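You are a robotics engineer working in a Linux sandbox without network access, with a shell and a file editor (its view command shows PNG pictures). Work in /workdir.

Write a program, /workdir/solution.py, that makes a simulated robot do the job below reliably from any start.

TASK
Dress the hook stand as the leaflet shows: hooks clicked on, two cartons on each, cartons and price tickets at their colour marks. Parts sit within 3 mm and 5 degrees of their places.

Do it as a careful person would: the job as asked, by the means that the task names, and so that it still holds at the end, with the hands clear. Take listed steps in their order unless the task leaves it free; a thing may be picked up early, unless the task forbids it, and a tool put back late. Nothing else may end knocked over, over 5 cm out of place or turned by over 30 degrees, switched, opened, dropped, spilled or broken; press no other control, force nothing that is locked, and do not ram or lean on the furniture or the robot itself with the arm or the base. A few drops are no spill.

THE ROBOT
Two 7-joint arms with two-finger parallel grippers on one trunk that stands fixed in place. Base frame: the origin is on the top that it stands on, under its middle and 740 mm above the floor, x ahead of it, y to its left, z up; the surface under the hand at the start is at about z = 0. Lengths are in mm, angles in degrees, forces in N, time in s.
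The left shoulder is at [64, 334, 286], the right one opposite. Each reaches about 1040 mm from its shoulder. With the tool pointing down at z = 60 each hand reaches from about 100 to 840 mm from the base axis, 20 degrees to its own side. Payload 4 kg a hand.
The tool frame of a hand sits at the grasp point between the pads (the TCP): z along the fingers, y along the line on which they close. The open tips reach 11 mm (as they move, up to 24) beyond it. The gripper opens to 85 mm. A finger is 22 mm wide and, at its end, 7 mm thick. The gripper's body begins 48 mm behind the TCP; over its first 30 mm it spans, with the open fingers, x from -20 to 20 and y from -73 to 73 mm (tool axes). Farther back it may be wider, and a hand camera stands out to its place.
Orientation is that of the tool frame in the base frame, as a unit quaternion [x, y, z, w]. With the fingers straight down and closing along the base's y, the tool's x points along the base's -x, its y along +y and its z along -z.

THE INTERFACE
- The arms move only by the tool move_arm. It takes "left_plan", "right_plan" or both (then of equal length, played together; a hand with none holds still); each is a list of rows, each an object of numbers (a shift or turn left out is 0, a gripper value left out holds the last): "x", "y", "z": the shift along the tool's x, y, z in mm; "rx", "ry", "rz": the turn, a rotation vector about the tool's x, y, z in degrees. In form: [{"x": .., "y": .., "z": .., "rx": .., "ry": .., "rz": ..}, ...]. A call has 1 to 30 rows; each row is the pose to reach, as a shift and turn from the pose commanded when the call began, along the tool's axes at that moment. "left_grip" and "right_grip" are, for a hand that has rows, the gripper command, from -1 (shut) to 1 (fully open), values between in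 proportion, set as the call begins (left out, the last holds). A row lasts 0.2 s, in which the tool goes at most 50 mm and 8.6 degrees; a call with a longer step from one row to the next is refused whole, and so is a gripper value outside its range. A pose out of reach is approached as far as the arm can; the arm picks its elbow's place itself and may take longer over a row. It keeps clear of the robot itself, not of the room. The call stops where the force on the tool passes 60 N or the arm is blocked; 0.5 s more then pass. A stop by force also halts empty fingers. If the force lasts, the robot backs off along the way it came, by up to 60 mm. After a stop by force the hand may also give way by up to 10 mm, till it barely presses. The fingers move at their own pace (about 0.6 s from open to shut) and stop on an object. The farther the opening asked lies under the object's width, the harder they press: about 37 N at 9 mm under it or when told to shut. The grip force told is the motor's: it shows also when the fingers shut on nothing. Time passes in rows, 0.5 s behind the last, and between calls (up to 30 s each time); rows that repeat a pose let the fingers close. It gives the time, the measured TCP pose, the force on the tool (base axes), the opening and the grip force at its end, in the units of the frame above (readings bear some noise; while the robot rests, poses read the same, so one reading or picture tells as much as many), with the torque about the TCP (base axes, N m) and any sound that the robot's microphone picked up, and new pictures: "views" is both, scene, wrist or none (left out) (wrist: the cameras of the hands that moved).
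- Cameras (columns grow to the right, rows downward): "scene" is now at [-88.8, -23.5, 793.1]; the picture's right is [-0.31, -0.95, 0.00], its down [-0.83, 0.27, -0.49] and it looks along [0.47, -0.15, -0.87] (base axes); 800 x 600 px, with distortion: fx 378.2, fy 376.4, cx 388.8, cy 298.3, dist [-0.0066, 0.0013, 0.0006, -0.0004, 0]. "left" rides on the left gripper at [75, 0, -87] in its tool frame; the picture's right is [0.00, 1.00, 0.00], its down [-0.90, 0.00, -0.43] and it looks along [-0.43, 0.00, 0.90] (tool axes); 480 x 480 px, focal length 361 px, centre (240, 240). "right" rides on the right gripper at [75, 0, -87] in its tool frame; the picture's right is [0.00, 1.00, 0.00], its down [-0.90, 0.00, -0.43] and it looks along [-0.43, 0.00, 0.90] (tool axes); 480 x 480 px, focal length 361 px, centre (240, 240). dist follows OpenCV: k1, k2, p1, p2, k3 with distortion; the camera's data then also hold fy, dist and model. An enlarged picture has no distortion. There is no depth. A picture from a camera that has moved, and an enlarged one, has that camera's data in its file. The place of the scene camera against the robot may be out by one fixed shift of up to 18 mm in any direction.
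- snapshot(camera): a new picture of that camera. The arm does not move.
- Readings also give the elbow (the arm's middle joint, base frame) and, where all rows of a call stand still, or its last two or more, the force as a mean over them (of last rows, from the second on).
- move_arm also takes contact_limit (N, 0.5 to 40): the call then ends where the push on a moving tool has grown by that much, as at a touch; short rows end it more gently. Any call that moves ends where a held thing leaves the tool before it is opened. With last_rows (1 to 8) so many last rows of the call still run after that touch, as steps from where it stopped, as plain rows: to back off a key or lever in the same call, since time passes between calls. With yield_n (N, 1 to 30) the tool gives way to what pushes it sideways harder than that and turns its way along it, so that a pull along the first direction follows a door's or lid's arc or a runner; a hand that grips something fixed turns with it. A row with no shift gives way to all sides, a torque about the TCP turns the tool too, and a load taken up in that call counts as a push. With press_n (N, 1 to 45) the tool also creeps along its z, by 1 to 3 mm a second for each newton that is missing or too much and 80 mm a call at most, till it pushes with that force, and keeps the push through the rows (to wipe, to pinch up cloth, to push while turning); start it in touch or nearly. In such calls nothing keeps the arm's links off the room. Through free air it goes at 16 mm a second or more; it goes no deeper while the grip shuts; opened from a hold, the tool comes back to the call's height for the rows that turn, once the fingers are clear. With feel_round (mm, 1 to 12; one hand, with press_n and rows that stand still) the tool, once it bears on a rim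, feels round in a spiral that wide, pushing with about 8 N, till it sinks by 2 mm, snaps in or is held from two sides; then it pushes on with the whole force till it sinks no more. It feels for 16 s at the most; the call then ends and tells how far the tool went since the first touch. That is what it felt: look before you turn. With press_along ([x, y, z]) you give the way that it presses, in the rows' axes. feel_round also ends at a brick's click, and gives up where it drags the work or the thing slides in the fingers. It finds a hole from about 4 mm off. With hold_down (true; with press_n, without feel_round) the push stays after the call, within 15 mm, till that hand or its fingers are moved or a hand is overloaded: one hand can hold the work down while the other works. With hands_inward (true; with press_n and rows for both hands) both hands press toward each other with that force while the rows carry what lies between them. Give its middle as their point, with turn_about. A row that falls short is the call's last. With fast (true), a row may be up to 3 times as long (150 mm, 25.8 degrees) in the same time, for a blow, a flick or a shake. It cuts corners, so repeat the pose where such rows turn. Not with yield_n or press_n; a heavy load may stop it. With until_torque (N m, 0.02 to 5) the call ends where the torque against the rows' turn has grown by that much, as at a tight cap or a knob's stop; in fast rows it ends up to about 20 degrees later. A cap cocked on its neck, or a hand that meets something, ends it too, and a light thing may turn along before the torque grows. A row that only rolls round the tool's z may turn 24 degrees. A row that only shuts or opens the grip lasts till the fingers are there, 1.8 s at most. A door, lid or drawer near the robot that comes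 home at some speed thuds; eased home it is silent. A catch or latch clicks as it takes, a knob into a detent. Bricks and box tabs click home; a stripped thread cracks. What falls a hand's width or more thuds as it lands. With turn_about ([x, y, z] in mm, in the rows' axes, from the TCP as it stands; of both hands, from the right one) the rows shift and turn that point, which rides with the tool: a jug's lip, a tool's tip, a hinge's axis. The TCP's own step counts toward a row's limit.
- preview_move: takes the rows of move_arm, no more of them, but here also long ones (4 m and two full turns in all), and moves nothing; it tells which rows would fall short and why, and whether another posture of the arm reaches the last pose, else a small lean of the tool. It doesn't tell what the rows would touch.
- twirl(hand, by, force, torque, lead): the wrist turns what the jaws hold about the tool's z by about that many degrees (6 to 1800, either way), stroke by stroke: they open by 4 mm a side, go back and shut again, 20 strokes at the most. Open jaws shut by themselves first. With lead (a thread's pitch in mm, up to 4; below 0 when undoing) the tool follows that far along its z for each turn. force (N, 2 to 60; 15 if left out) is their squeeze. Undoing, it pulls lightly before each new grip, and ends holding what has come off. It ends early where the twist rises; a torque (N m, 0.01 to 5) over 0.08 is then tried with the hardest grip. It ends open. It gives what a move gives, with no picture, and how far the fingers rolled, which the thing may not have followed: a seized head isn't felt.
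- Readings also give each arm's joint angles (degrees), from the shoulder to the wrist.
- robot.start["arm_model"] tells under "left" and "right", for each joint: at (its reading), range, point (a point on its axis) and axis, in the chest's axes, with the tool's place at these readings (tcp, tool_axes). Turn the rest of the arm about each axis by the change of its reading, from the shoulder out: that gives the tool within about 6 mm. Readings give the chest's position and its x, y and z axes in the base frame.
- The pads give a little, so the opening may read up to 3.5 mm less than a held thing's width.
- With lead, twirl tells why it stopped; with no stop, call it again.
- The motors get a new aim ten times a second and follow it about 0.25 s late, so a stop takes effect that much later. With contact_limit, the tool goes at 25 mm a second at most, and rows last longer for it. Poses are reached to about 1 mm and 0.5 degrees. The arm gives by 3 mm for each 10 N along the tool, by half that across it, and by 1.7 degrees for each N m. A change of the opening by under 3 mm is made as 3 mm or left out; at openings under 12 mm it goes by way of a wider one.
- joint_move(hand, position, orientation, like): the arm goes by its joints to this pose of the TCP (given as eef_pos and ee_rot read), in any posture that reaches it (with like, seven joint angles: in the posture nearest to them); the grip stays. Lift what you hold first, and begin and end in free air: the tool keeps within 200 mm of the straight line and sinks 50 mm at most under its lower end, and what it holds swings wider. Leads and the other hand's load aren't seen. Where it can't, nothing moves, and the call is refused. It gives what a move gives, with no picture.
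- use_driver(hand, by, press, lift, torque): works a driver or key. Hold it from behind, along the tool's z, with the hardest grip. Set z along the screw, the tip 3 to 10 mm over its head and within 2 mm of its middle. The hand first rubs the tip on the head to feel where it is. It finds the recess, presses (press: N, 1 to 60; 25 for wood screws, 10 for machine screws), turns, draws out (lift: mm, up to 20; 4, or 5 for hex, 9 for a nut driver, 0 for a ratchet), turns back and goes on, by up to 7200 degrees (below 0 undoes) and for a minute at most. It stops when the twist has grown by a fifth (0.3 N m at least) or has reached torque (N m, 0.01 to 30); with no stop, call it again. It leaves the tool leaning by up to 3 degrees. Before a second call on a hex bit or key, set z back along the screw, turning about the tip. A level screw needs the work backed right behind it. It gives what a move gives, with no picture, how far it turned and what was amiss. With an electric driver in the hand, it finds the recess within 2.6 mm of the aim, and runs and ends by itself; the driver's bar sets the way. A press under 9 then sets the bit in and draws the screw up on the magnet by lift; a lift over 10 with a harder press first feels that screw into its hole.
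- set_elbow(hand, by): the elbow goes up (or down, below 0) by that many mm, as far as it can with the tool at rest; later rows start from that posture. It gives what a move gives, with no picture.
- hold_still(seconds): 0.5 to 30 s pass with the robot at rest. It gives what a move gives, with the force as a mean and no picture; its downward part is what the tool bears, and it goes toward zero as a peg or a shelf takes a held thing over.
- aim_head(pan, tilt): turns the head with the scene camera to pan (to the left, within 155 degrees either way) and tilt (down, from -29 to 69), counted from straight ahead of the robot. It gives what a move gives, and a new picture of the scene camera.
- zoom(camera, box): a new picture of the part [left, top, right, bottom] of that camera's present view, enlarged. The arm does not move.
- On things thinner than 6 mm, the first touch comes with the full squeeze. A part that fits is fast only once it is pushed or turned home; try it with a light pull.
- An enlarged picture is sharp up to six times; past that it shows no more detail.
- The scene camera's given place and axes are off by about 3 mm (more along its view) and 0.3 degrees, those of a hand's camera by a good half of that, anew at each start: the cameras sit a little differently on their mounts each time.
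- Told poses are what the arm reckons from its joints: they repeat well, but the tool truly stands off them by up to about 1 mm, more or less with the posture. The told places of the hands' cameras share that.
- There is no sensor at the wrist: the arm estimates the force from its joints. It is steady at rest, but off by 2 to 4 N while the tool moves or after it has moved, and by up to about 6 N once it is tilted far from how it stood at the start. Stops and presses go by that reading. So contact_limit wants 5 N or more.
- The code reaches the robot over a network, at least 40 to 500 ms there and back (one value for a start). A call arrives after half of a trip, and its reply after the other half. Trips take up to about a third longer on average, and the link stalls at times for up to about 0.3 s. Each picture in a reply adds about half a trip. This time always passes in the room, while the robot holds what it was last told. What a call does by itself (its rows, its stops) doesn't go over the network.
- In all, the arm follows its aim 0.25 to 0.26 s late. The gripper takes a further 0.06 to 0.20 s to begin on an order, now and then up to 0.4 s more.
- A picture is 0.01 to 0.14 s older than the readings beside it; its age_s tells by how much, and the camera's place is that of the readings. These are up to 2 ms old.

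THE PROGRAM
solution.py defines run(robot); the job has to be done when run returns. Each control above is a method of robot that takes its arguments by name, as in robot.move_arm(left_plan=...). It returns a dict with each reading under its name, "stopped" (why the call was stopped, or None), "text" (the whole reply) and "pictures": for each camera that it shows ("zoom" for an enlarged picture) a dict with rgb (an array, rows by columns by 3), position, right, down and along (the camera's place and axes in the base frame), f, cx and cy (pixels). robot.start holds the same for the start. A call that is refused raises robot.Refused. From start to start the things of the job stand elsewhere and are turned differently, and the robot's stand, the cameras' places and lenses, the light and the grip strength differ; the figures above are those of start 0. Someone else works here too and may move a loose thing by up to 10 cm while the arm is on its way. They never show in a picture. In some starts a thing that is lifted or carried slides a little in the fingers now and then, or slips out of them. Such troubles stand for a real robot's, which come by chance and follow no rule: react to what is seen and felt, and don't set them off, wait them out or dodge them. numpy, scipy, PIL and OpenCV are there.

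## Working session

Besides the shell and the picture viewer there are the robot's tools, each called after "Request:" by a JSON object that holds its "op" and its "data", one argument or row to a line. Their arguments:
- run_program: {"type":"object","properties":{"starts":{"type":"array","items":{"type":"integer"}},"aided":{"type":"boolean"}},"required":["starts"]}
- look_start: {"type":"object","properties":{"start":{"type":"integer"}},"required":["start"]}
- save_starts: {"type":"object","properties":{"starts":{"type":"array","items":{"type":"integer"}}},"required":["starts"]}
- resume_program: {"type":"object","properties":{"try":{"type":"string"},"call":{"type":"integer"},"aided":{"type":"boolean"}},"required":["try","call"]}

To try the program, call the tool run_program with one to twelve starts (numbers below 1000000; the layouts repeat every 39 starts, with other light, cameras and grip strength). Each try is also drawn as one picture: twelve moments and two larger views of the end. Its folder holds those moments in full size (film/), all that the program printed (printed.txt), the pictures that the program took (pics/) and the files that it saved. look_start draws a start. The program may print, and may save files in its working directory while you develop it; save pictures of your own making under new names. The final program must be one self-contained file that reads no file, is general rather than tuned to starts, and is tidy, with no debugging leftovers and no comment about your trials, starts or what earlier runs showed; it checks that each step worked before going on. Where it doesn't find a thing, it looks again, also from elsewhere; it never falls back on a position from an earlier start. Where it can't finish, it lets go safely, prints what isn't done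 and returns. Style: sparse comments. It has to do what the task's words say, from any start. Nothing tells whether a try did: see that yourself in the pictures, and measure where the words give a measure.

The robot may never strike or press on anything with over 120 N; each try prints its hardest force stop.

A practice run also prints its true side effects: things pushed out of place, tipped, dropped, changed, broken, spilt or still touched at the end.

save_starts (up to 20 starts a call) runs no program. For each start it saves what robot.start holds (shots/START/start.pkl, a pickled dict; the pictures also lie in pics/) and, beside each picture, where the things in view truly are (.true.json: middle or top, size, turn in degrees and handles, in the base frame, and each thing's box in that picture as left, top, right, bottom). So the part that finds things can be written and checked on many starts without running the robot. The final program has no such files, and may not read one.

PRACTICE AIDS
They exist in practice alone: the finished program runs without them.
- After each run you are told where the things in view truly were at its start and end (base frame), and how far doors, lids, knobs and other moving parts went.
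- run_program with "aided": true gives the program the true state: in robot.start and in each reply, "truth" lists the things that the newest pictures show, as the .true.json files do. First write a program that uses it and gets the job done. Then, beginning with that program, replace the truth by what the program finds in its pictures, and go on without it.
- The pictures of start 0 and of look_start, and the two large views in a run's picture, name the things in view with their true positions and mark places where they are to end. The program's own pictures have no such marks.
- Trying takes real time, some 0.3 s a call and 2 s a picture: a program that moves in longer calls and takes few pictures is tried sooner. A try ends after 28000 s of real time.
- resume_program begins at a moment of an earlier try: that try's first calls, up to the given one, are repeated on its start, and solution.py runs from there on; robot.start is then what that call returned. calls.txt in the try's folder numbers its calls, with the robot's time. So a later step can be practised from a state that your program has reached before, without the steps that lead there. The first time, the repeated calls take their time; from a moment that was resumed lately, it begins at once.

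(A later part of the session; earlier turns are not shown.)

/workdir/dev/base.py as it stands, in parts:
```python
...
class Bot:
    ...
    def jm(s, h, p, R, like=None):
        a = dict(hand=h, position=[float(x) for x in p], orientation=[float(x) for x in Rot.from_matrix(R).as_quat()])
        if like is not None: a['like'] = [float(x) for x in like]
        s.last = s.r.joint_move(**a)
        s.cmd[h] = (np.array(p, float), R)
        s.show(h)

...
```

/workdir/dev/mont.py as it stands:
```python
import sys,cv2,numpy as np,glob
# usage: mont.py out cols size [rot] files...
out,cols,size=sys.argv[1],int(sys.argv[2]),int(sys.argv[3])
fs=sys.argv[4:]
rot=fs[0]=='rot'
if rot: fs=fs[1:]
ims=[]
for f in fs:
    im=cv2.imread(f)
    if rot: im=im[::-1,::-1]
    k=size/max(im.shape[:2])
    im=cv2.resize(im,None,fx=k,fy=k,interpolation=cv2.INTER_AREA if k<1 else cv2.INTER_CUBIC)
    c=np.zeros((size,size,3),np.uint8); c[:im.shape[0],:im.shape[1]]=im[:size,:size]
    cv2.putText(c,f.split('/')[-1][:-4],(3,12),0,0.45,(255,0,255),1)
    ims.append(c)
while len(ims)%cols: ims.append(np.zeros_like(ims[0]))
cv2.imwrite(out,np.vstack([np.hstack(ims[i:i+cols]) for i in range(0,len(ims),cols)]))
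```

View /tmp/m.png

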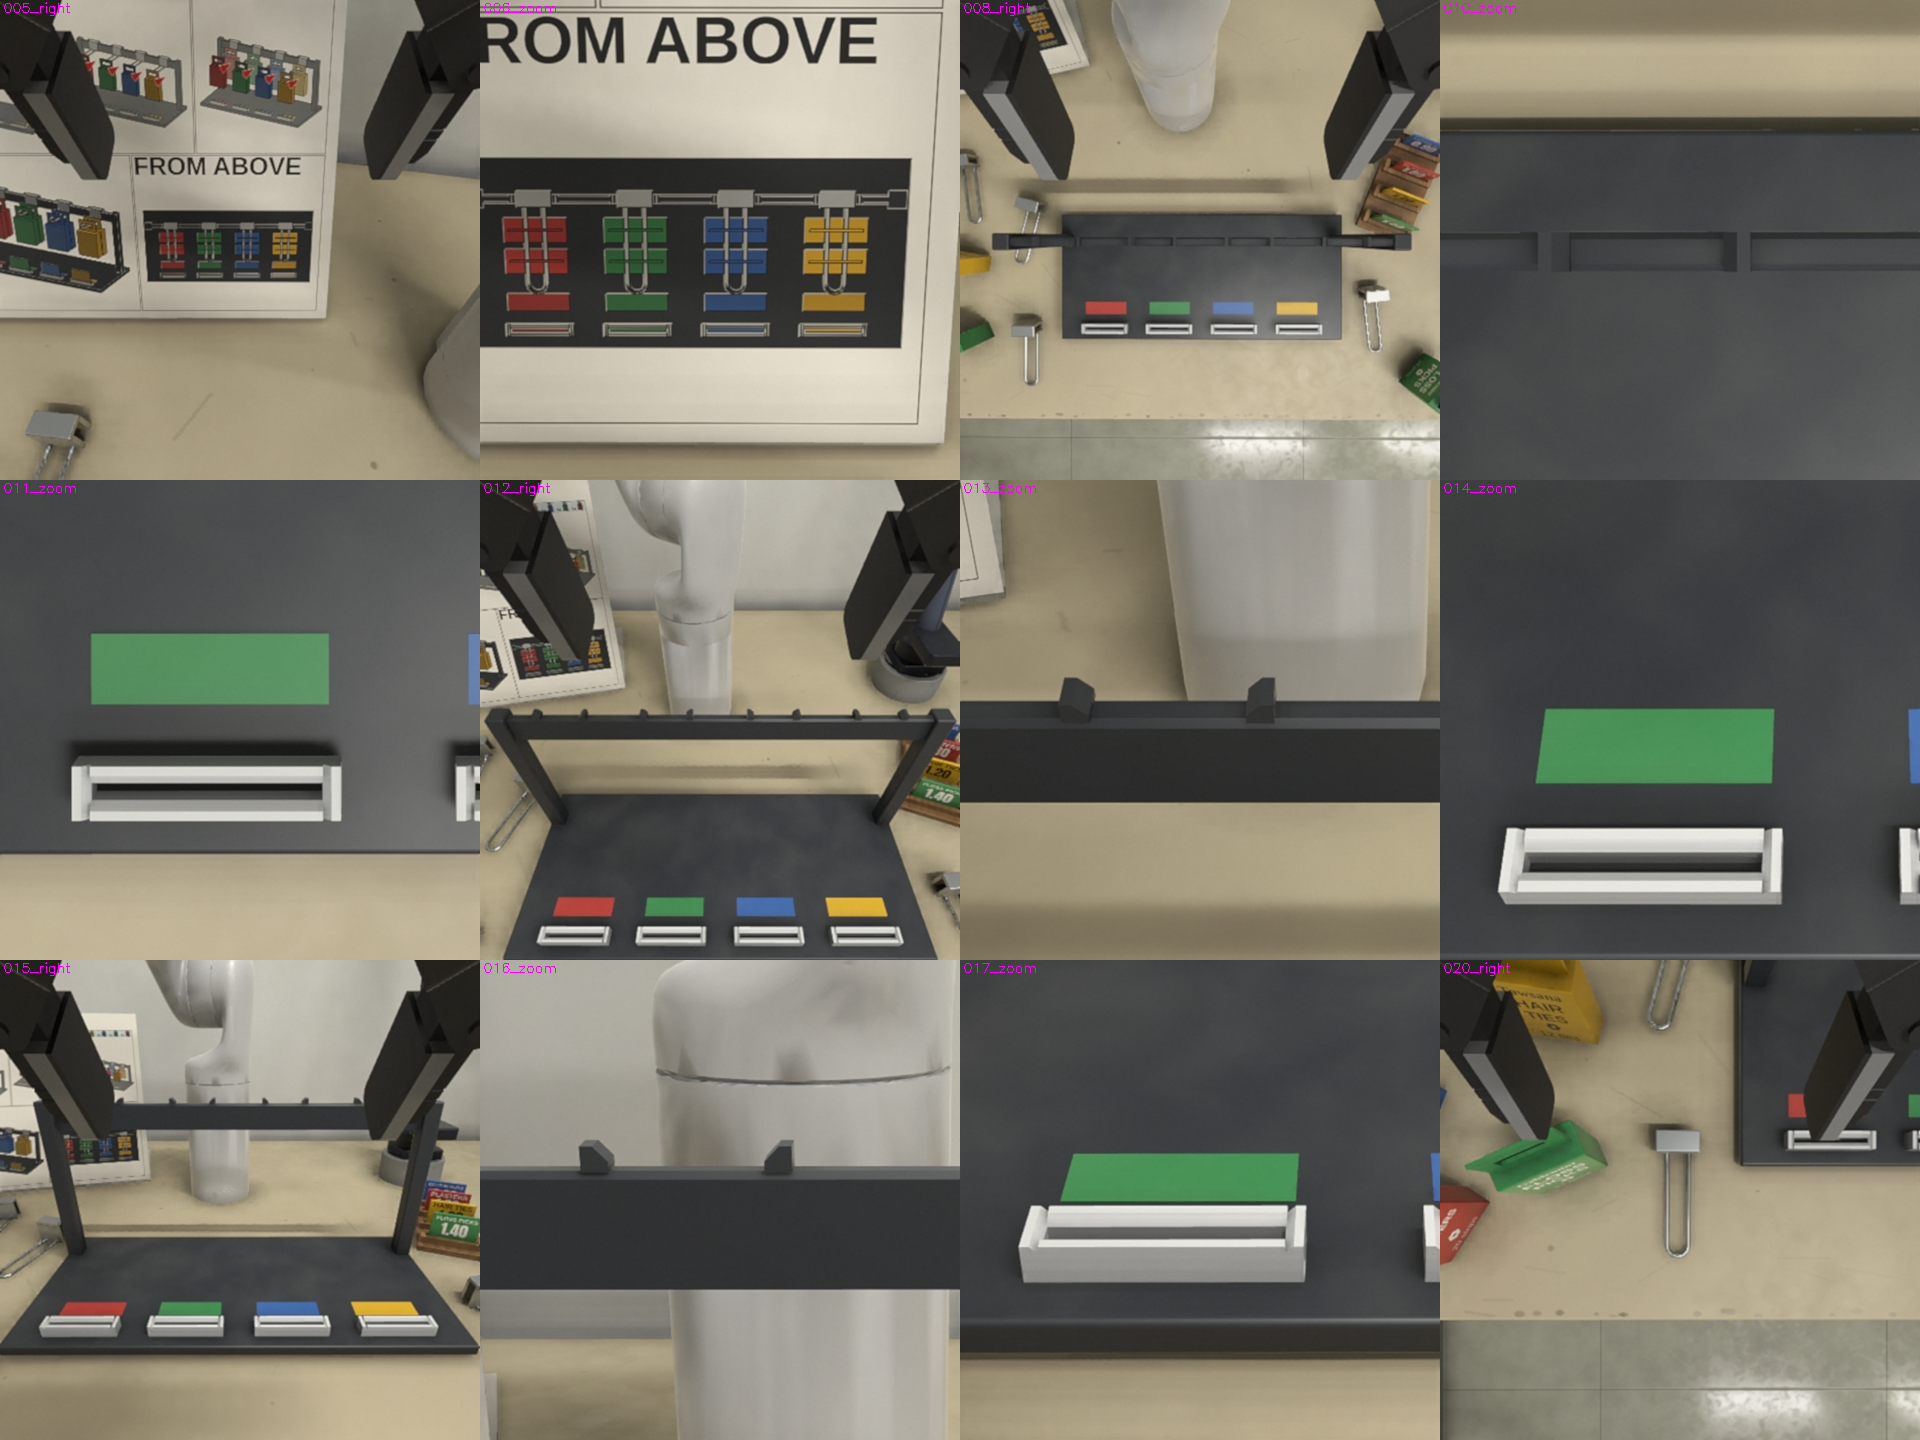

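```bash
cd /workdir; d=runs/007_start0/pics; python3 dev/mont.py /tmp/m2.png 4 480 rot $d/021_zoom.png $d/024_zoom.png $d/029_zoom.png $d/032_zoom.png $d/022_zoom.png $d/025_zoom.png $d/030_zoom.png $d/033_zoom.png
```

```text
(no output)
```

View /tmp/m2.png

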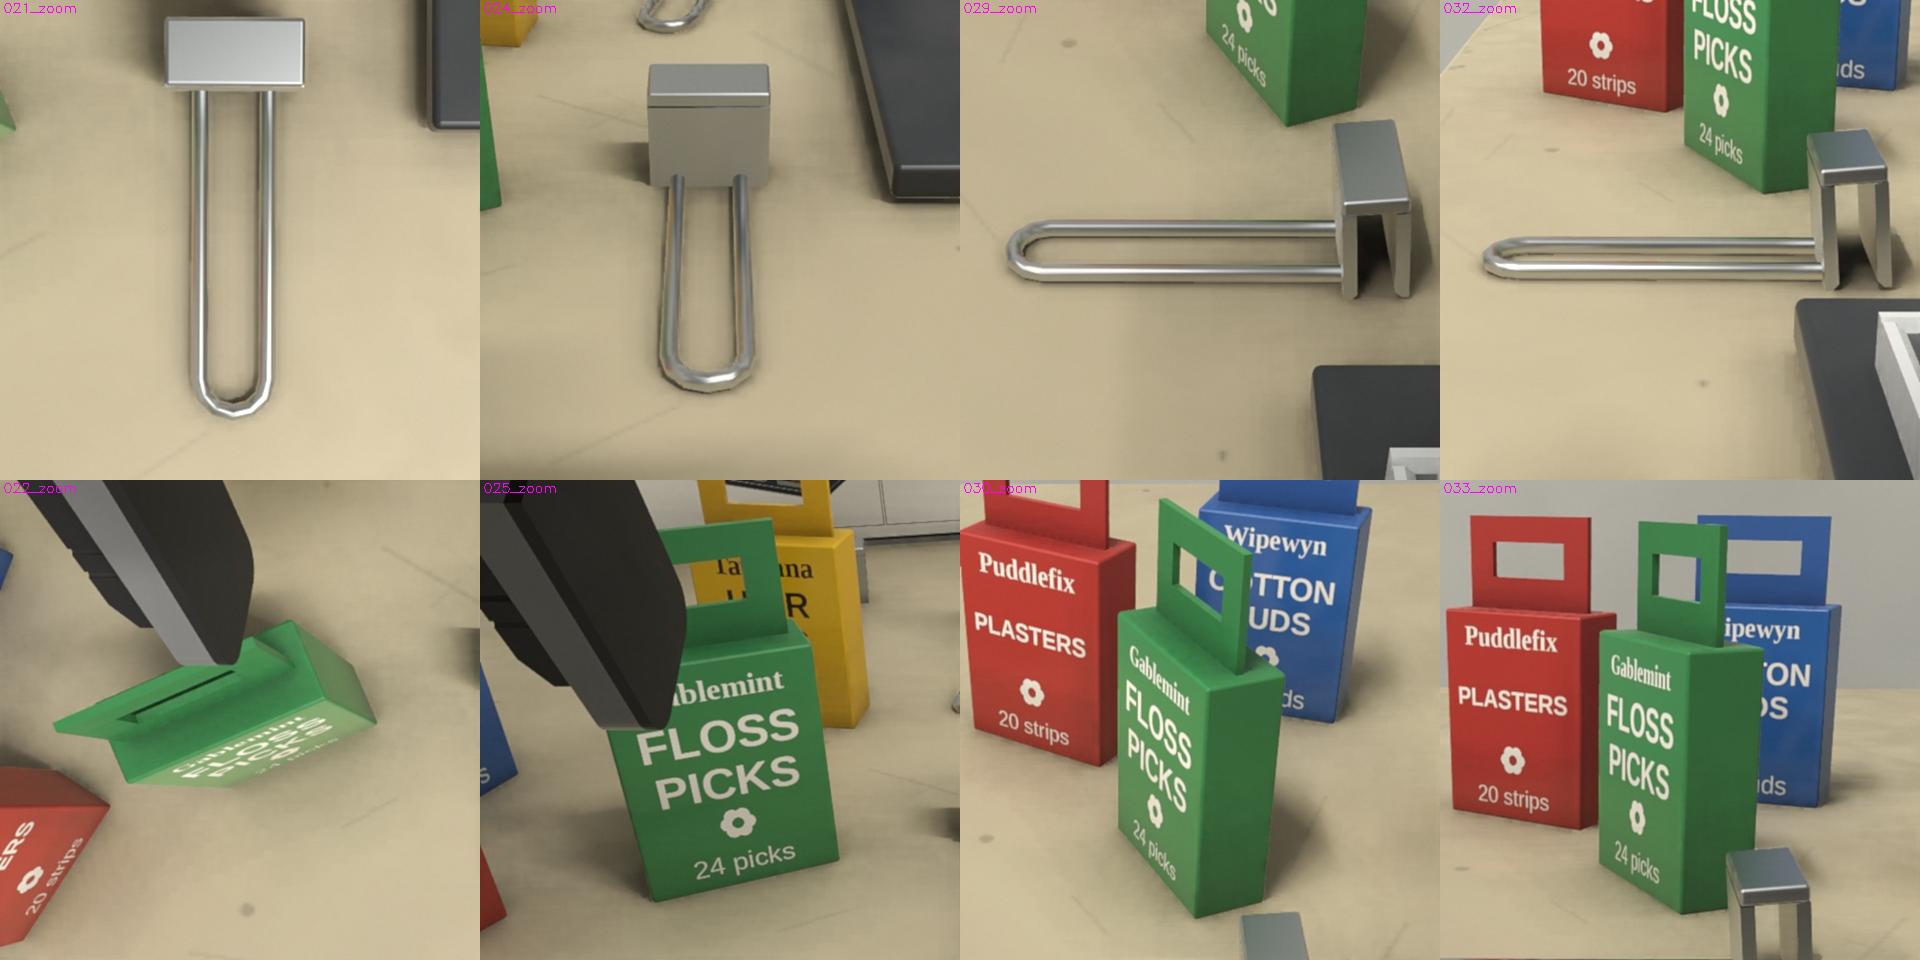

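```bash
cd /workdir; cat > dev/meas.py <<'E'
import json,cv2,numpy as np
def load(path):
    path=path[:-4] if path.endswith('.png') else path
    c=json.load(open(path+'.json'))
    for k in ('position','right','down','along'): c[k]=np.array(c[k],float)
    c['rgb']=cv2.imread(path+'.png')[:,:,::-1].copy()
    return c
def proj(c,P):
    d=np.asarray(P,float)-c['position']
    z=d@c['along']
    return np.stack([c['cx']+c['f']*(d@c['right'])/z,c['cy']+c.get('fy',c['f'])*(d@c['down'])/z],-1)
def ortho(c,O,A,B,ar,br,k=8,grid=10,gain=1.0):
    a=np.arange(ar[0],ar[1],1/k); b=np.arange(br[1],br[0],-1/k)
    P=np.asarray(O,float)+a[None,:,None]*np.asarray(A,float)+b[:,None,None]*np.asarray(B,float)
    uv=(proj(c,P)-0.5).astype(np.float32)
    im=cv2.remap(c['rgb'][:,:,::-1],uv[...,0],uv[...,1],cv2.INTER_CUBIC)
    im=np.clip(im*gain,0,255).astype(np.uint8)
    o=im.copy()
    for x in range(int(np.ceil(ar[0]/grid))*grid,int(ar[1]),grid):
        u=int(round((x-ar[0])*k)); cv2.line(o,(u,0),(u,im.shape[0]),(0,255,255),1); cv2.putText(im,str(x),(u+2,12),0,0.4,(0,0,255),1);cv2.putText(o,str(x),(u+2,12),0,0.4,(0,0,255),1)
    for y in range(int(np.ceil(br[0]/grid))*grid,int(br[1]),grid):
        v=int(round((br[1]-y)*k)); cv2.line(o,(0,v),(im.shape[1],v),(0,255,255),1); cv2.putText(im,str(y),(2,v-2),0,0.4,(0,0,255),1);cv2.putText(o,str(y),(2,v-2),0,0.4,(0,0,255),1)
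    return cv2.addWeighted(im,0.65,o,0.35,0)
def stack(ims,axis=0):
    w=max(i.shape[1-axis] for i in ims)
    return np.concatenate([np.pad(i,((0,w-i.shape[0]) if axis else (0,4),(0,4) if axis else (0,w-i.shape[1]),(0,0))) for i in ims],axis)
E
cat > /tmp/a.py <<'E'
import sys; sys.path.insert(0,'dev')
from meas import *
d='runs/007_start0/pics/'
a=ortho(load(d+'032_zoom'),(413,-520,0),(1,0,0),(0,0,1),(-55,55),(-5,40),k=8)
b=ortho(load(d+'032_zoom'),(413,-528,0),(1,0,0),(0,0,1),(-55,55),(-5,20),k=8)
c=ortho(load(d+'021_zoom'),(413,-535,5),(1,0,0),(0,1,0),(-55,55),(-20,20),k=8)
e=ortho(load(d+'021_zoom'),(413,-535,28),(1,0,0),(0,1,0),(-55,-10),(-20,20),k=8)
t=np.radians(-33);A=np.array([np.cos(t),np.sin(t),0]);N=np.array([-np.sin(t),np.cos(t),0])
f=ortho(load(d+'033_zoom'),np.array((433,-698,0))+1.5*N,A,(0,0,1),(-35,35),(55,105),k=8)
g=ortho(load(d+'033_zoom'),np.array((433,-698,0))+11*N,A,(0,0,1),(-35,35),(-5,75),k=6)
cv2.imwrite('/tmp/m.png',stack([stack([a,b,c]),stack([f,g])],1))
E
python3 /tmp/a.py
```

```text
(no output)
```

View /tmp/m.png

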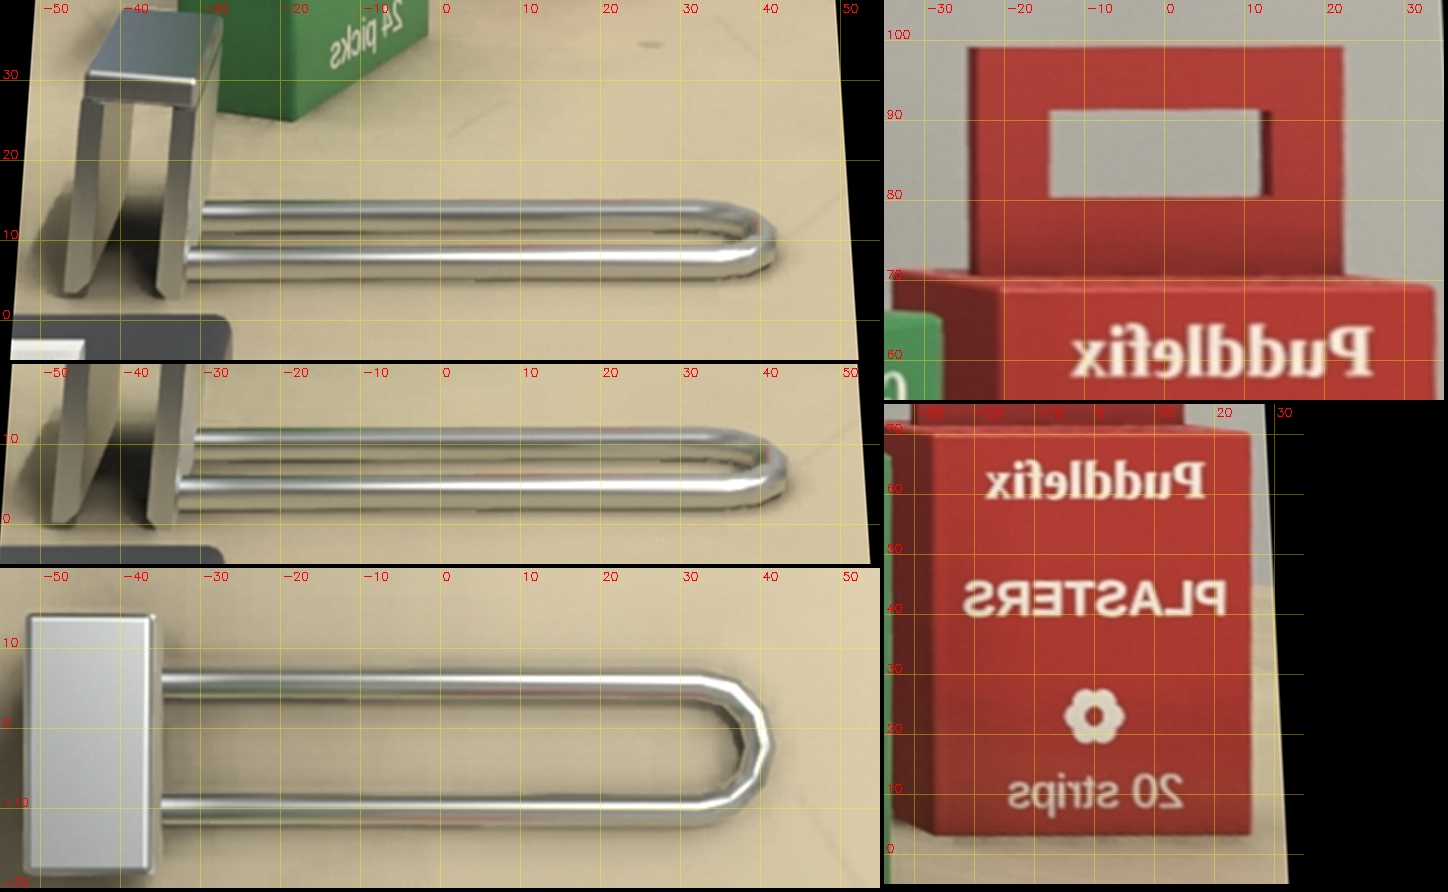

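```bash
cd /workdir; cat > /tmp/a.py <<'E'
import sys; sys.path.insert(0,'dev')
from meas import *
from scipy.ndimage import map_coordinates
def rect(path,init,k=4):
    im=cv2.imread(path)[::-1,::-1].copy(); g=im.mean(2)
    lines=[]
    init=np.array(init,float)
    for i in range(4):
        a,b=init[i],init[(i+1)%4]; t=(b-a)/np.linalg.norm(b-a); n=np.array([t[1],-t[0]])
        pts=[]
        for s in np.linspace(.06,.94,60):
            p=a+(b-a)*s; o=np.arange(-5,5.01,.1); q=p+o[:,None]*n
            v=map_coordinates(g,[q[:,1],q[:,0]],order=1); m=(v[:10].mean()+v[-10:].mean())/2
            j=np.argmax(v>m); pts.append(q[j])
        l=cv2.fitLine(np.array(pts,np.float32),cv2.DIST_HUBER,0,.01,.01).ravel()
        lines.append(np.cross([l[2],l[3],1],[l[2]+l[0],l[3]+l[1],1]))
    c=np.array([np.cross(lines[i-1],lines[i]) for i in range(4)]); c=c[:,:2]/c[:,2:]
    print(c)
    H=cv2.getPerspectiveTransform(c.astype(np.float32),np.float32([[0,0],[380,0],[380,170],[0,170]])*k)
    return cv2.warpPerspective(im,H,(380*k,170*k),flags=cv2.INTER_CUBIC)
o=rect('runs/006_start0/pics/004_zoom.png',[[32,184],[463,184],[448,366],[27,365]])
for name,u in [('red',int((190-130-20)*4)),('yel',int((190+130+20)*4)),('green',int((190-43-20)*4))]:
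    col=o[:,u-4:u+4].astype(float).mean(1); sat=col.max(1)-col.min(1); m=sat>45
    print(name,np.nonzero(np.diff(m.astype(int)))[0]/4+.125)
for v in (72,100,131):
    row=o[v*4-2:v*4+2].astype(float).mean(0); m=row.max(1)-row.min(1)>45
    print(v,np.nonzero(np.diff(m.astype(int)))[0]/4+.125-190)
for y in range(0,170,10): cv2.line(o,(0,y*4),(1520,y*4),(0,200,200),1); cv2.putText(o,str(y),(2,y*4-2),0,.4,(0,0,255))
d='runs/007_start0/pics/'
a=ortho(load(d+'008_right'),(305,-300,8),(0,1,0),(-1,0,0),(-195,195),(-90,90),k=3.9,gain=1.3)
cv2.imwrite('/tmp/m.png',stack([o,a]))
E
python3 /tmp/a.py
```

```text
[[ 31.47089995 183.69440989]
 [461.89462828 184.18042301]
 [446.75694168 366.7944953 ]
 [ 26.83566803 365.8205568 ]]
red [ 51.625  73.625  79.625 101.375 119.875 135.125 152.125 154.875]
yel [ 51.125  74.125  79.125 101.875 119.375 135.625 151.875 155.125]
green [53.625 60.375 63.625 71.875 81.375 88.375 91.625 99.875]
72 [-155.125 -138.625 -134.375 -122.875 -118.125 -101.875  -66.875  -63.375
  -63.125  -54.875  -46.375  -38.625  -30.375  -17.875   18.125   32.625
   38.375   48.625   54.375   69.625  102.375  119.875  123.125  135.875
  139.375  156.625]
100 [-155.125 -138.875 -134.375 -122.875 -118.125 -101.625  -66.125  -62.875
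  -62.625  -62.125  -61.375  -55.375  -44.375  -44.125  -43.375  -43.125
  -42.125  -41.875  -40.625  -39.875  -29.375  -24.875  -23.125  -21.625
  -20.875  -18.625   18.125   32.625   38.625   48.625   54.625   69.375
  102.375  119.875  123.375  135.625  139.375  156.625]
131 [-155.125 -101.875   18.125   69.375  102.375  156.625]
```

View /tmp/m.png

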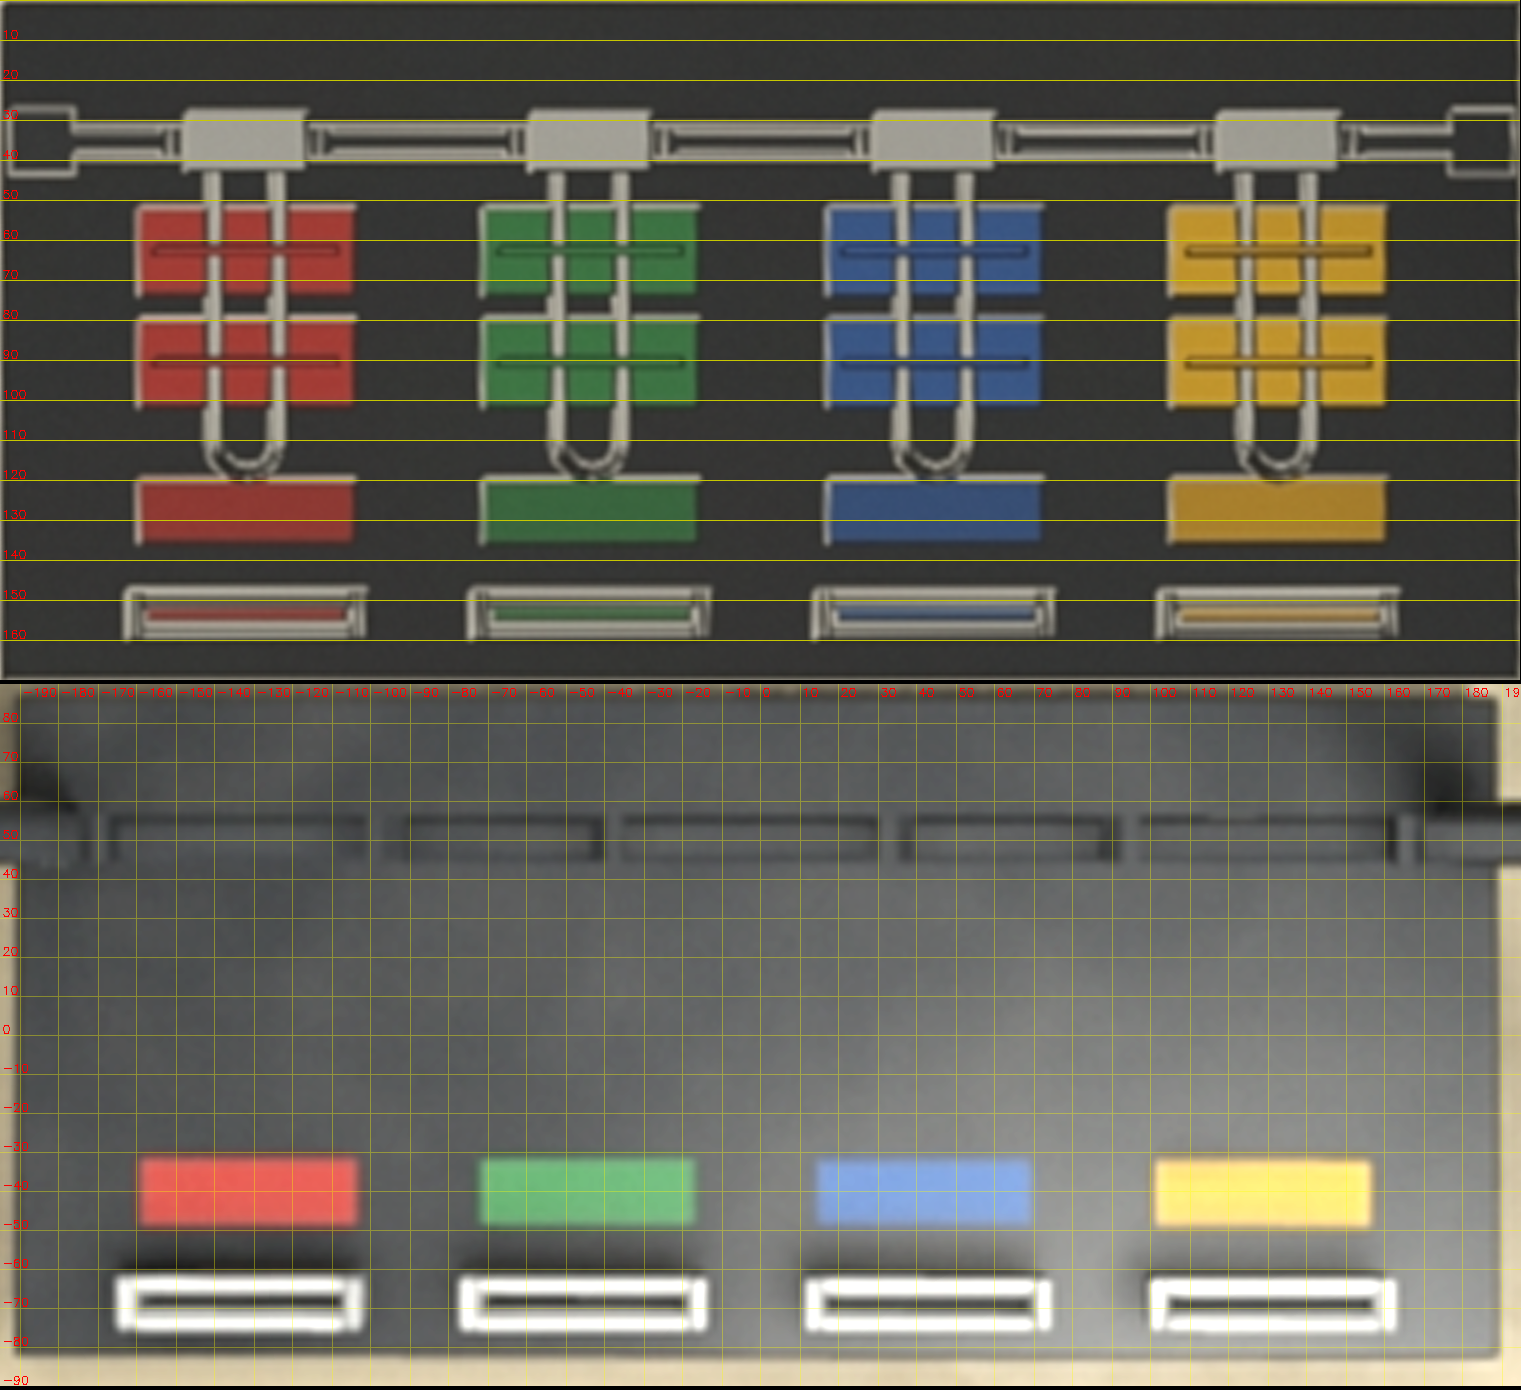

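```bash
cd /workdir; cat >> dev/meas.py <<'E'

from scipy.spatial.transform import Rotation as Rot
from scipy.optimize import least_squares
from scipy.ndimage import map_coordinates
def corrected(c,x):
    c=dict(c); M=np.stack([c['right'],c['down'],c['along']],1)
    c['position']=c['position']+M@x[:3]; M=M@Rot.from_rotvec(x[3:6],degrees=True).as_matrix()
    c['right'],c['down'],c['along']=M.T
    return c
def calib(pics,S,free=False,verbose=True):
    P=[];T=[]
    for y in (-129,-43,43,129):
        for s in np.linspace(-24,24,13):
            P+= [(84,y+s,0),(100,y+s,0)];T+=[(0,1,0),(0,-1,0)]
        for s in np.linspace(-5,5,5):
            P+= [(92+s,y-27,0),(92+s,y+27,0)];T+=[(-1,0,0),(1,0,0)]
    P=np.array(P,float);T=np.array(T,float)
    x=np.zeros(10)
    W=lambda x,P:(P@Rot.from_euler('z',x[9],degrees=True).as_matrix().T)+S+x[6:9]
    for reach in (6,3,1.5,1):
        obs=[]
        for c in pics:
            cc=corrected(c,x);uv=proj(cc,W(x,P));t=proj(cc,W(x,P+T))-uv;k=np.linalg.norm(t,axis=1).mean();t/=np.linalg.norm(t,axis=1,keepdims=True);n=np.stack([-t[:,1],t[:,0]],1)
            im=c['rgb'].astype(float);g=cv2.GaussianBlur(im.max(2)-im.min(2),(0,0),.8)
            g2=cv2.GaussianBlur(im.mean(2),(0,0),.8)
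            o=np.arange(-reach*k-1,reach*k+1,.1);q=uv[:,None]+o[None,:,None]*n[:,None]-.5
            v=map_coordinates(g if reach>2 else g2,[q[...,1],q[...,0]],order=3);dv=v[:,10:]-v[:,:-10]
            sg=np.sign(np.median((v[:,-1]-v[:,0]))) ; dv*=sg
            j=dv.argmax(1);ok=(dv.max(1)>5)&(uv.min(1)>8)&(uv.max(1)<472)&(j>0)&(j<dv.shape[1]-1)
            obs.append((ok,n,uv+o[j+5][:,None]*n))
        def res(x):
            r=[((proj(corrected(c,x),W(x,P))-q)*n).sum(1)[ok]/(1.5) for c,(ok,n,q) in zip(pics,obs)]
            return np.concatenate(r+[x[:3]/2,x[3:6]/.2,x[6:]/(np.array([30,30,5,3]) if free else np.array([.4,.4,2,.1]))])
        s=least_squares(res,x,loss='soft_l1');x=s.x
        if verbose: print(np.round(x,2),np.std(s.fun)*1.5,[o[0].sum() for o in obs])
    return x
E
cat > /tmp/a.py <<'E'
import sys; sys.path.insert(0,'dev')
from meas import *
d='runs/007_start0/pics/'
pics=[load(d+n) for n in ['008_right','012_right','015_right','011_zoom','014_zoom','017_zoom']]
S=np.array([255,-300,8.])
x=calib(pics,S,True)
x=calib(pics,S)
np.save('/tmp/x007.npy',x)
L=lambda n:corrected(load(d+n),x)
a=ortho(L('016_zoom'),(259,-343,0),(0,1,0),(0,0,1),(-35,35),(145,190),k=8,gain=2)
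b=ortho(L('013_zoom'),(259,-343,0),(0,1,0),(0,0,1),(-35,35),(145,190),k=8,gain=2)
c=ortho(L('010_zoom'),(255,-343,175),(0,1,0),(-1,0,0),(-35,35),(-12,12),k=8,gain=2)
e=ortho(L('017_zoom'),(255+124.5,-343,0),(0,1,0),(0,0,1),(-40,40),(-5,35),k=8)
f=ortho(L('014_zoom'),(255+124.5,-343,0),(0,1,0),(0,0,1),(-40,40),(-5,35),k=8)
g=ortho(L('011_zoom'),(255+118,-343,18),(0,1,0),(-1,0,0),(-40,40),(-14,14),k=8)
cv2.imwrite('/tmp/m.png',stack([stack([a,b,c]),stack([e,f,g])],1))
E
python3 /tmp/a.py
```

```text
[ 0.04 -0.35  1.2   0.1   0.09 -0.03 -1.72 -2.32  4.36  0.05] 0.3699155548045625 [np.int64(144), np.int64(144), np.int64(138), np.int64(0), np.int64(0), np.int64(0)]
[ 0.03 -0.27  1.11  0.09  0.09 -0.03 -1.85 -2.33  4.37  0.04] 0.1975607100210207 [np.int64(144), np.int64(144), np.int64(144), np.int64(0), np.int64(0), np.int64(0)]
[ 0.   -0.9   0.68  0.05  0.1   0.   -1.41 -2.36  4.41  0.02] 0.21767198582146302 [np.int64(144), np.int64(144), np.int64(92), np.int64(0), np.int64(0), np.int64(0)]
[ 0.   -0.93  0.66  0.05  0.1  -0.   -1.36 -2.37  4.4   0.02] 0.216636666794511 [np.int64(144), np.int64(144), np.int64(92), np.int64(0), np.int64(0), np.int64(0)]
[-1.94 -0.92  0.3   0.19  0.05 -0.02 -0.19 -0.06  4.01  0.02] 0.4064502118299199 [np.int64(144), np.int64(144), np.int64(138), np.int64(0), np.int64(0), np.int64(0)]
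[-2.01 -0.88  0.14  0.19  0.06 -0.02 -0.21 -0.06  3.98  0.01] 0.26818343662933214 [np.int64(144), np.int64(144), np.int64(144), np.int64(0), np.int64(0), np.int64(0)]
[-2.06 -1.64 -0.08  0.09  0.07 -0.   -0.15 -0.06  4.05  0.01] 0.28838994549964003 [np.int64(144), np.int64(144), np.int64(92), np.int64(0), np.int64(0), np.int64(0)]
[-2.09 -1.63 -0.09  0.09  0.07  0.   -0.15 -0.06  4.03  0.01] 0.28787485256854106 [np.int64(144), np.int64(144), np.int64(92), np.int64(0), np.int64(0), np.int64(0)]
```

View /tmp/m.png

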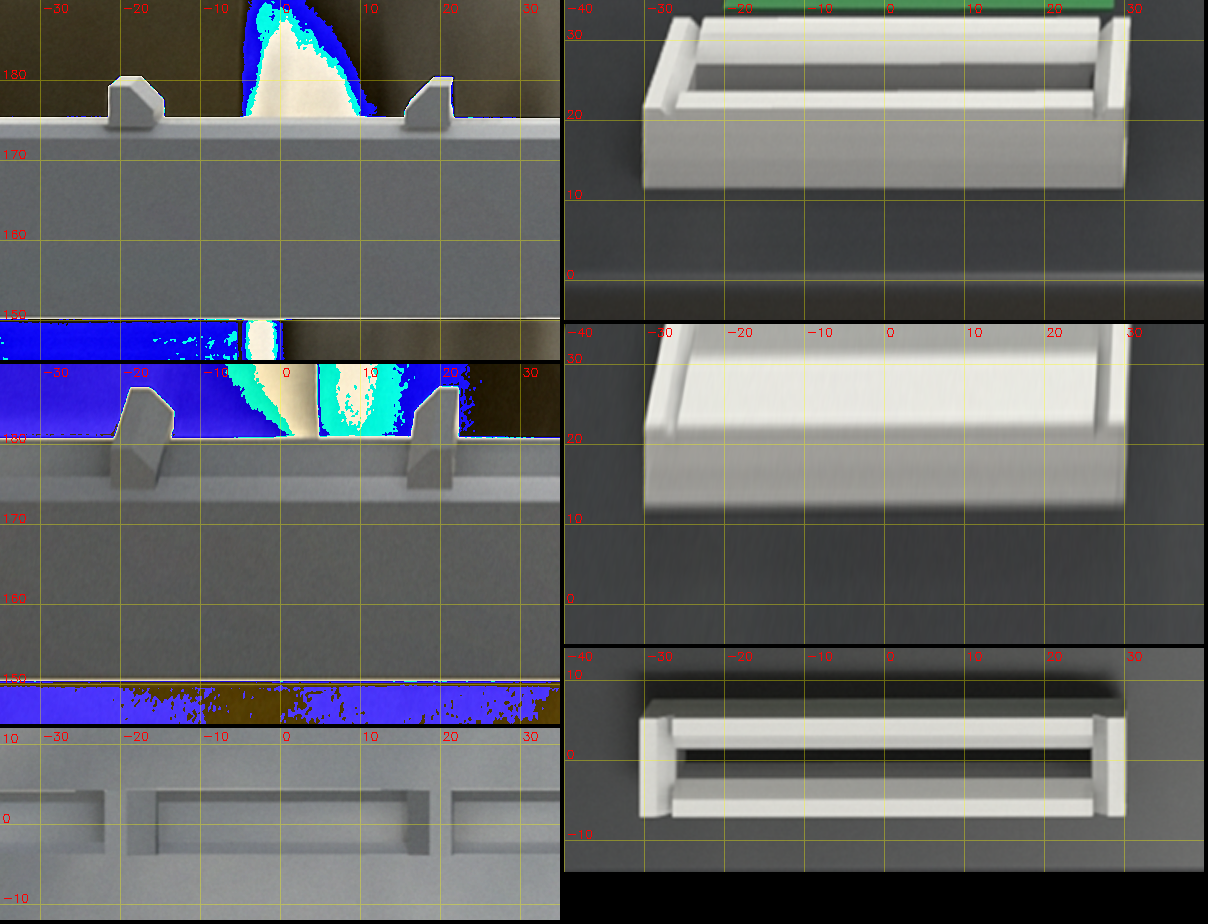

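```bash
cd /workdir; sed -i 's/im=np.clip(im\*gain,0,255)/im=np.clip(im*float(gain),0,255)/' dev/meas.py; cat > /tmp/a.py <<'E'
import sys; sys.path.insert(0,'dev')
from meas import *
d='runs/007_start0/pics/'
x=np.load('/tmp/x007.npy')
L=lambda n:corrected(load(d+n),x)
a=ortho(L('032_zoom'),(413,-520,0),(1,0,0),(0,0,1),(-55,-15),(-5,40),k=12,grid=5)
a2=ortho(L('029_zoom'),(413,-520,0),(1,0,0),(0,0,1),(-55,-15),(-5,40),k=12,grid=5)
b=ortho(L('032_zoom'),(413,-527,0),(1,0,0),(0,0,1),(-55,55),(-5,15),k=10,grid=5)
b2=ortho(L('029_zoom'),(413,-527,0),(1,0,0),(0,0,1),(-55,55),(-5,15),k=10,grid=5)
t=np.radians(-33);A=np.array([np.cos(t),np.sin(t),0]);N=np.array([-np.sin(t),np.cos(t),0])
f=ortho(L('033_zoom'),np.array((433,-698,0))+1.2*N,A,(0,0,1),(-30,30),(60,105),k=10,grid=5)
g=ortho(L('033_zoom'),np.array((433,-698,0))+11*N,A,(0,0,1),(-35,35),(-5,75),k=6)
cv2.imwrite('/tmp/m.png',stack([stack([stack([a,a2],1),b,b2]),stack([f,g])],1))
E
python3 /tmp/a.py
```

```text
(no output)
```

View /tmp/m.png

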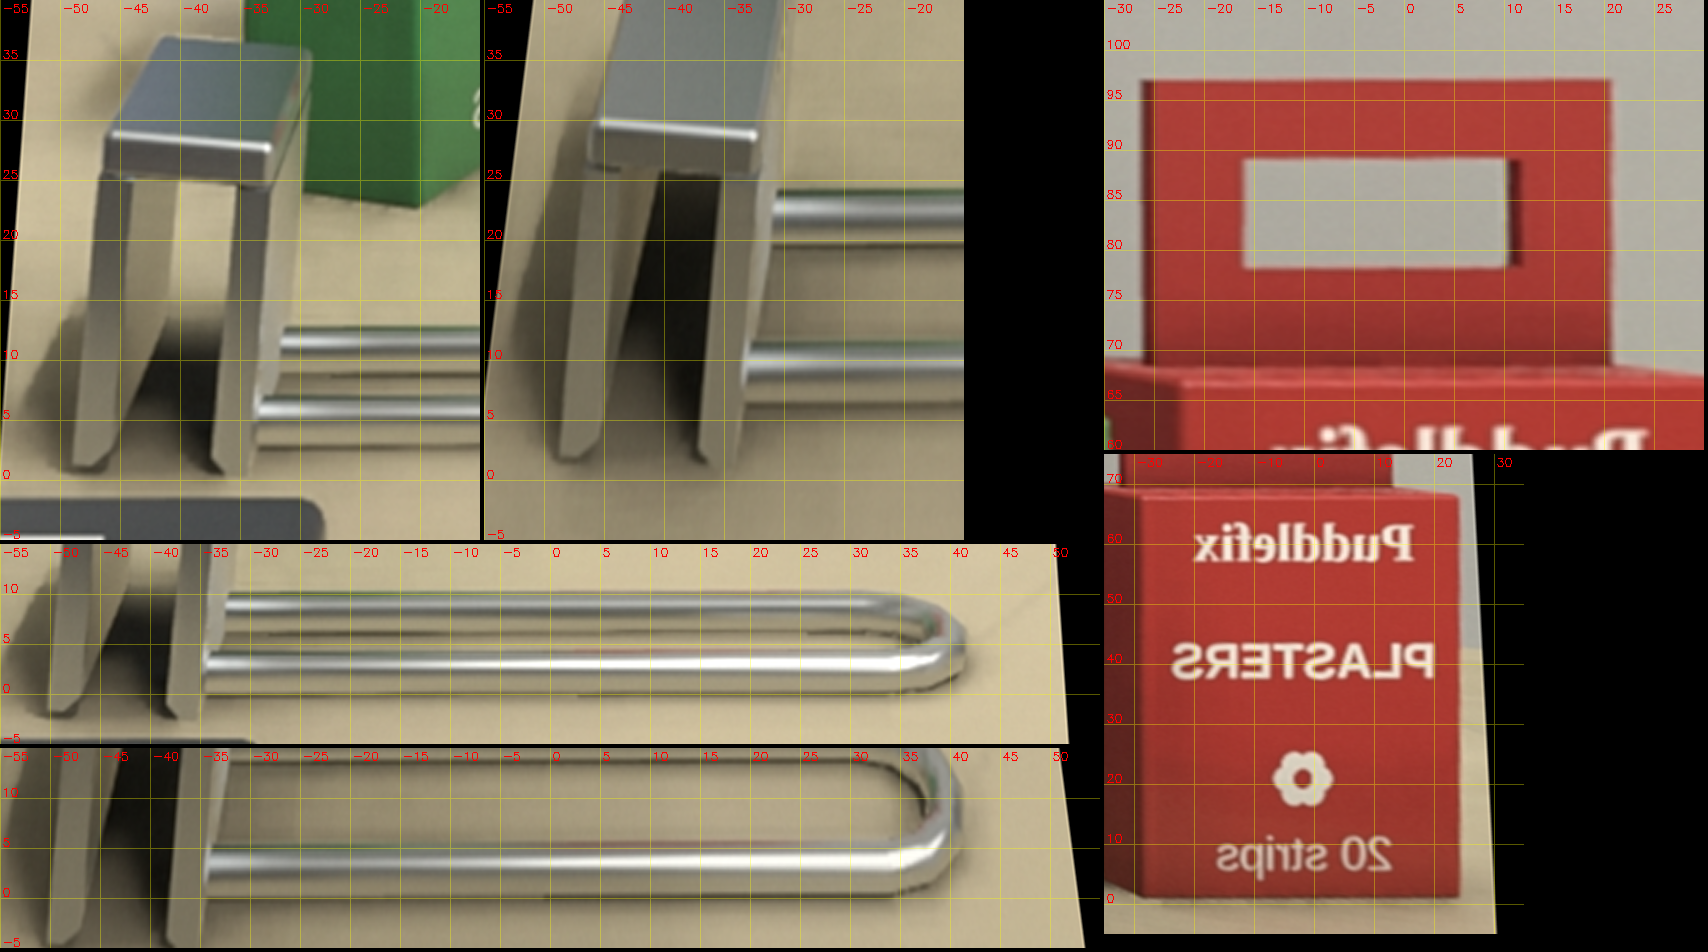

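```bash
cd /workdir; cat > /tmp/a.py <<'E'
import sys; sys.path.insert(0,'dev')
from meas import *
import pickle
ims=[]
for s in [0,4,8,10,12,13,16,17,19,20,22,24,25]:
    c=load(f'shots/{s}/pics/000_scene')
    o=ortho(c,(0,0 if s!=19 else 450,12),(0,-1,0),(1,0,0),(50,500),(80,480),k=.85,grid=50)
    cv2.putText(o,str(s),(200,300),0,1,(255,0,255),2)
    ims.append(o)
while len(ims)%5: ims.append(ims[0]*0)
cv2.imwrite('/tmp/m.png',stack([stack(ims[i:i+5],1) for i in range(0,len(ims),5)]))
E
python3 /tmp/a.py; python3 - <<'E'
import pickle,numpy as np
for s in (0,1,13,19):
    d=pickle.load(open(f'/workdir/shots/{s}/start.pkl','rb'))
    print(s,d['chest position'],d['arm_model']['right']['point'][0],d['arm_model']['left']['point'][0], d['pictures']['scene']['position'], d['head pan, tilt'],d['pictures']['left']['f'],d['pictures']['scene']['f'])
E
```

```text
0 [0.1, -0.0, 285.8] [60.0, -330.0, -128.3] [60.0, 330.0, -128.3] [-88.8 -23.5 793.1] [-18.2, 60.5] 361.4 378.2
1 [-0.1, -0.0, 286.1] [60.0, -330.0, -128.3] [60.0, 330.0, -128.3] [-92.3 -29.3 792. ] [-23.4, 61.3] 361.4 384.7
13 [0.0, -0.0, 285.9] [60.0, -330.0, -128.3] [60.0, 330.0, -128.3] [-98.9 -21.6 784.8] [-19.4, 67.3] 361.4 340.3
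19 [0.2, 0.2, 285.8] [60.0, -330.0, -128.3] [60.0, 330.0, -128.3] [-95.7  22.1 787.3] [19.0, 65.2] 361.4 406.1
```

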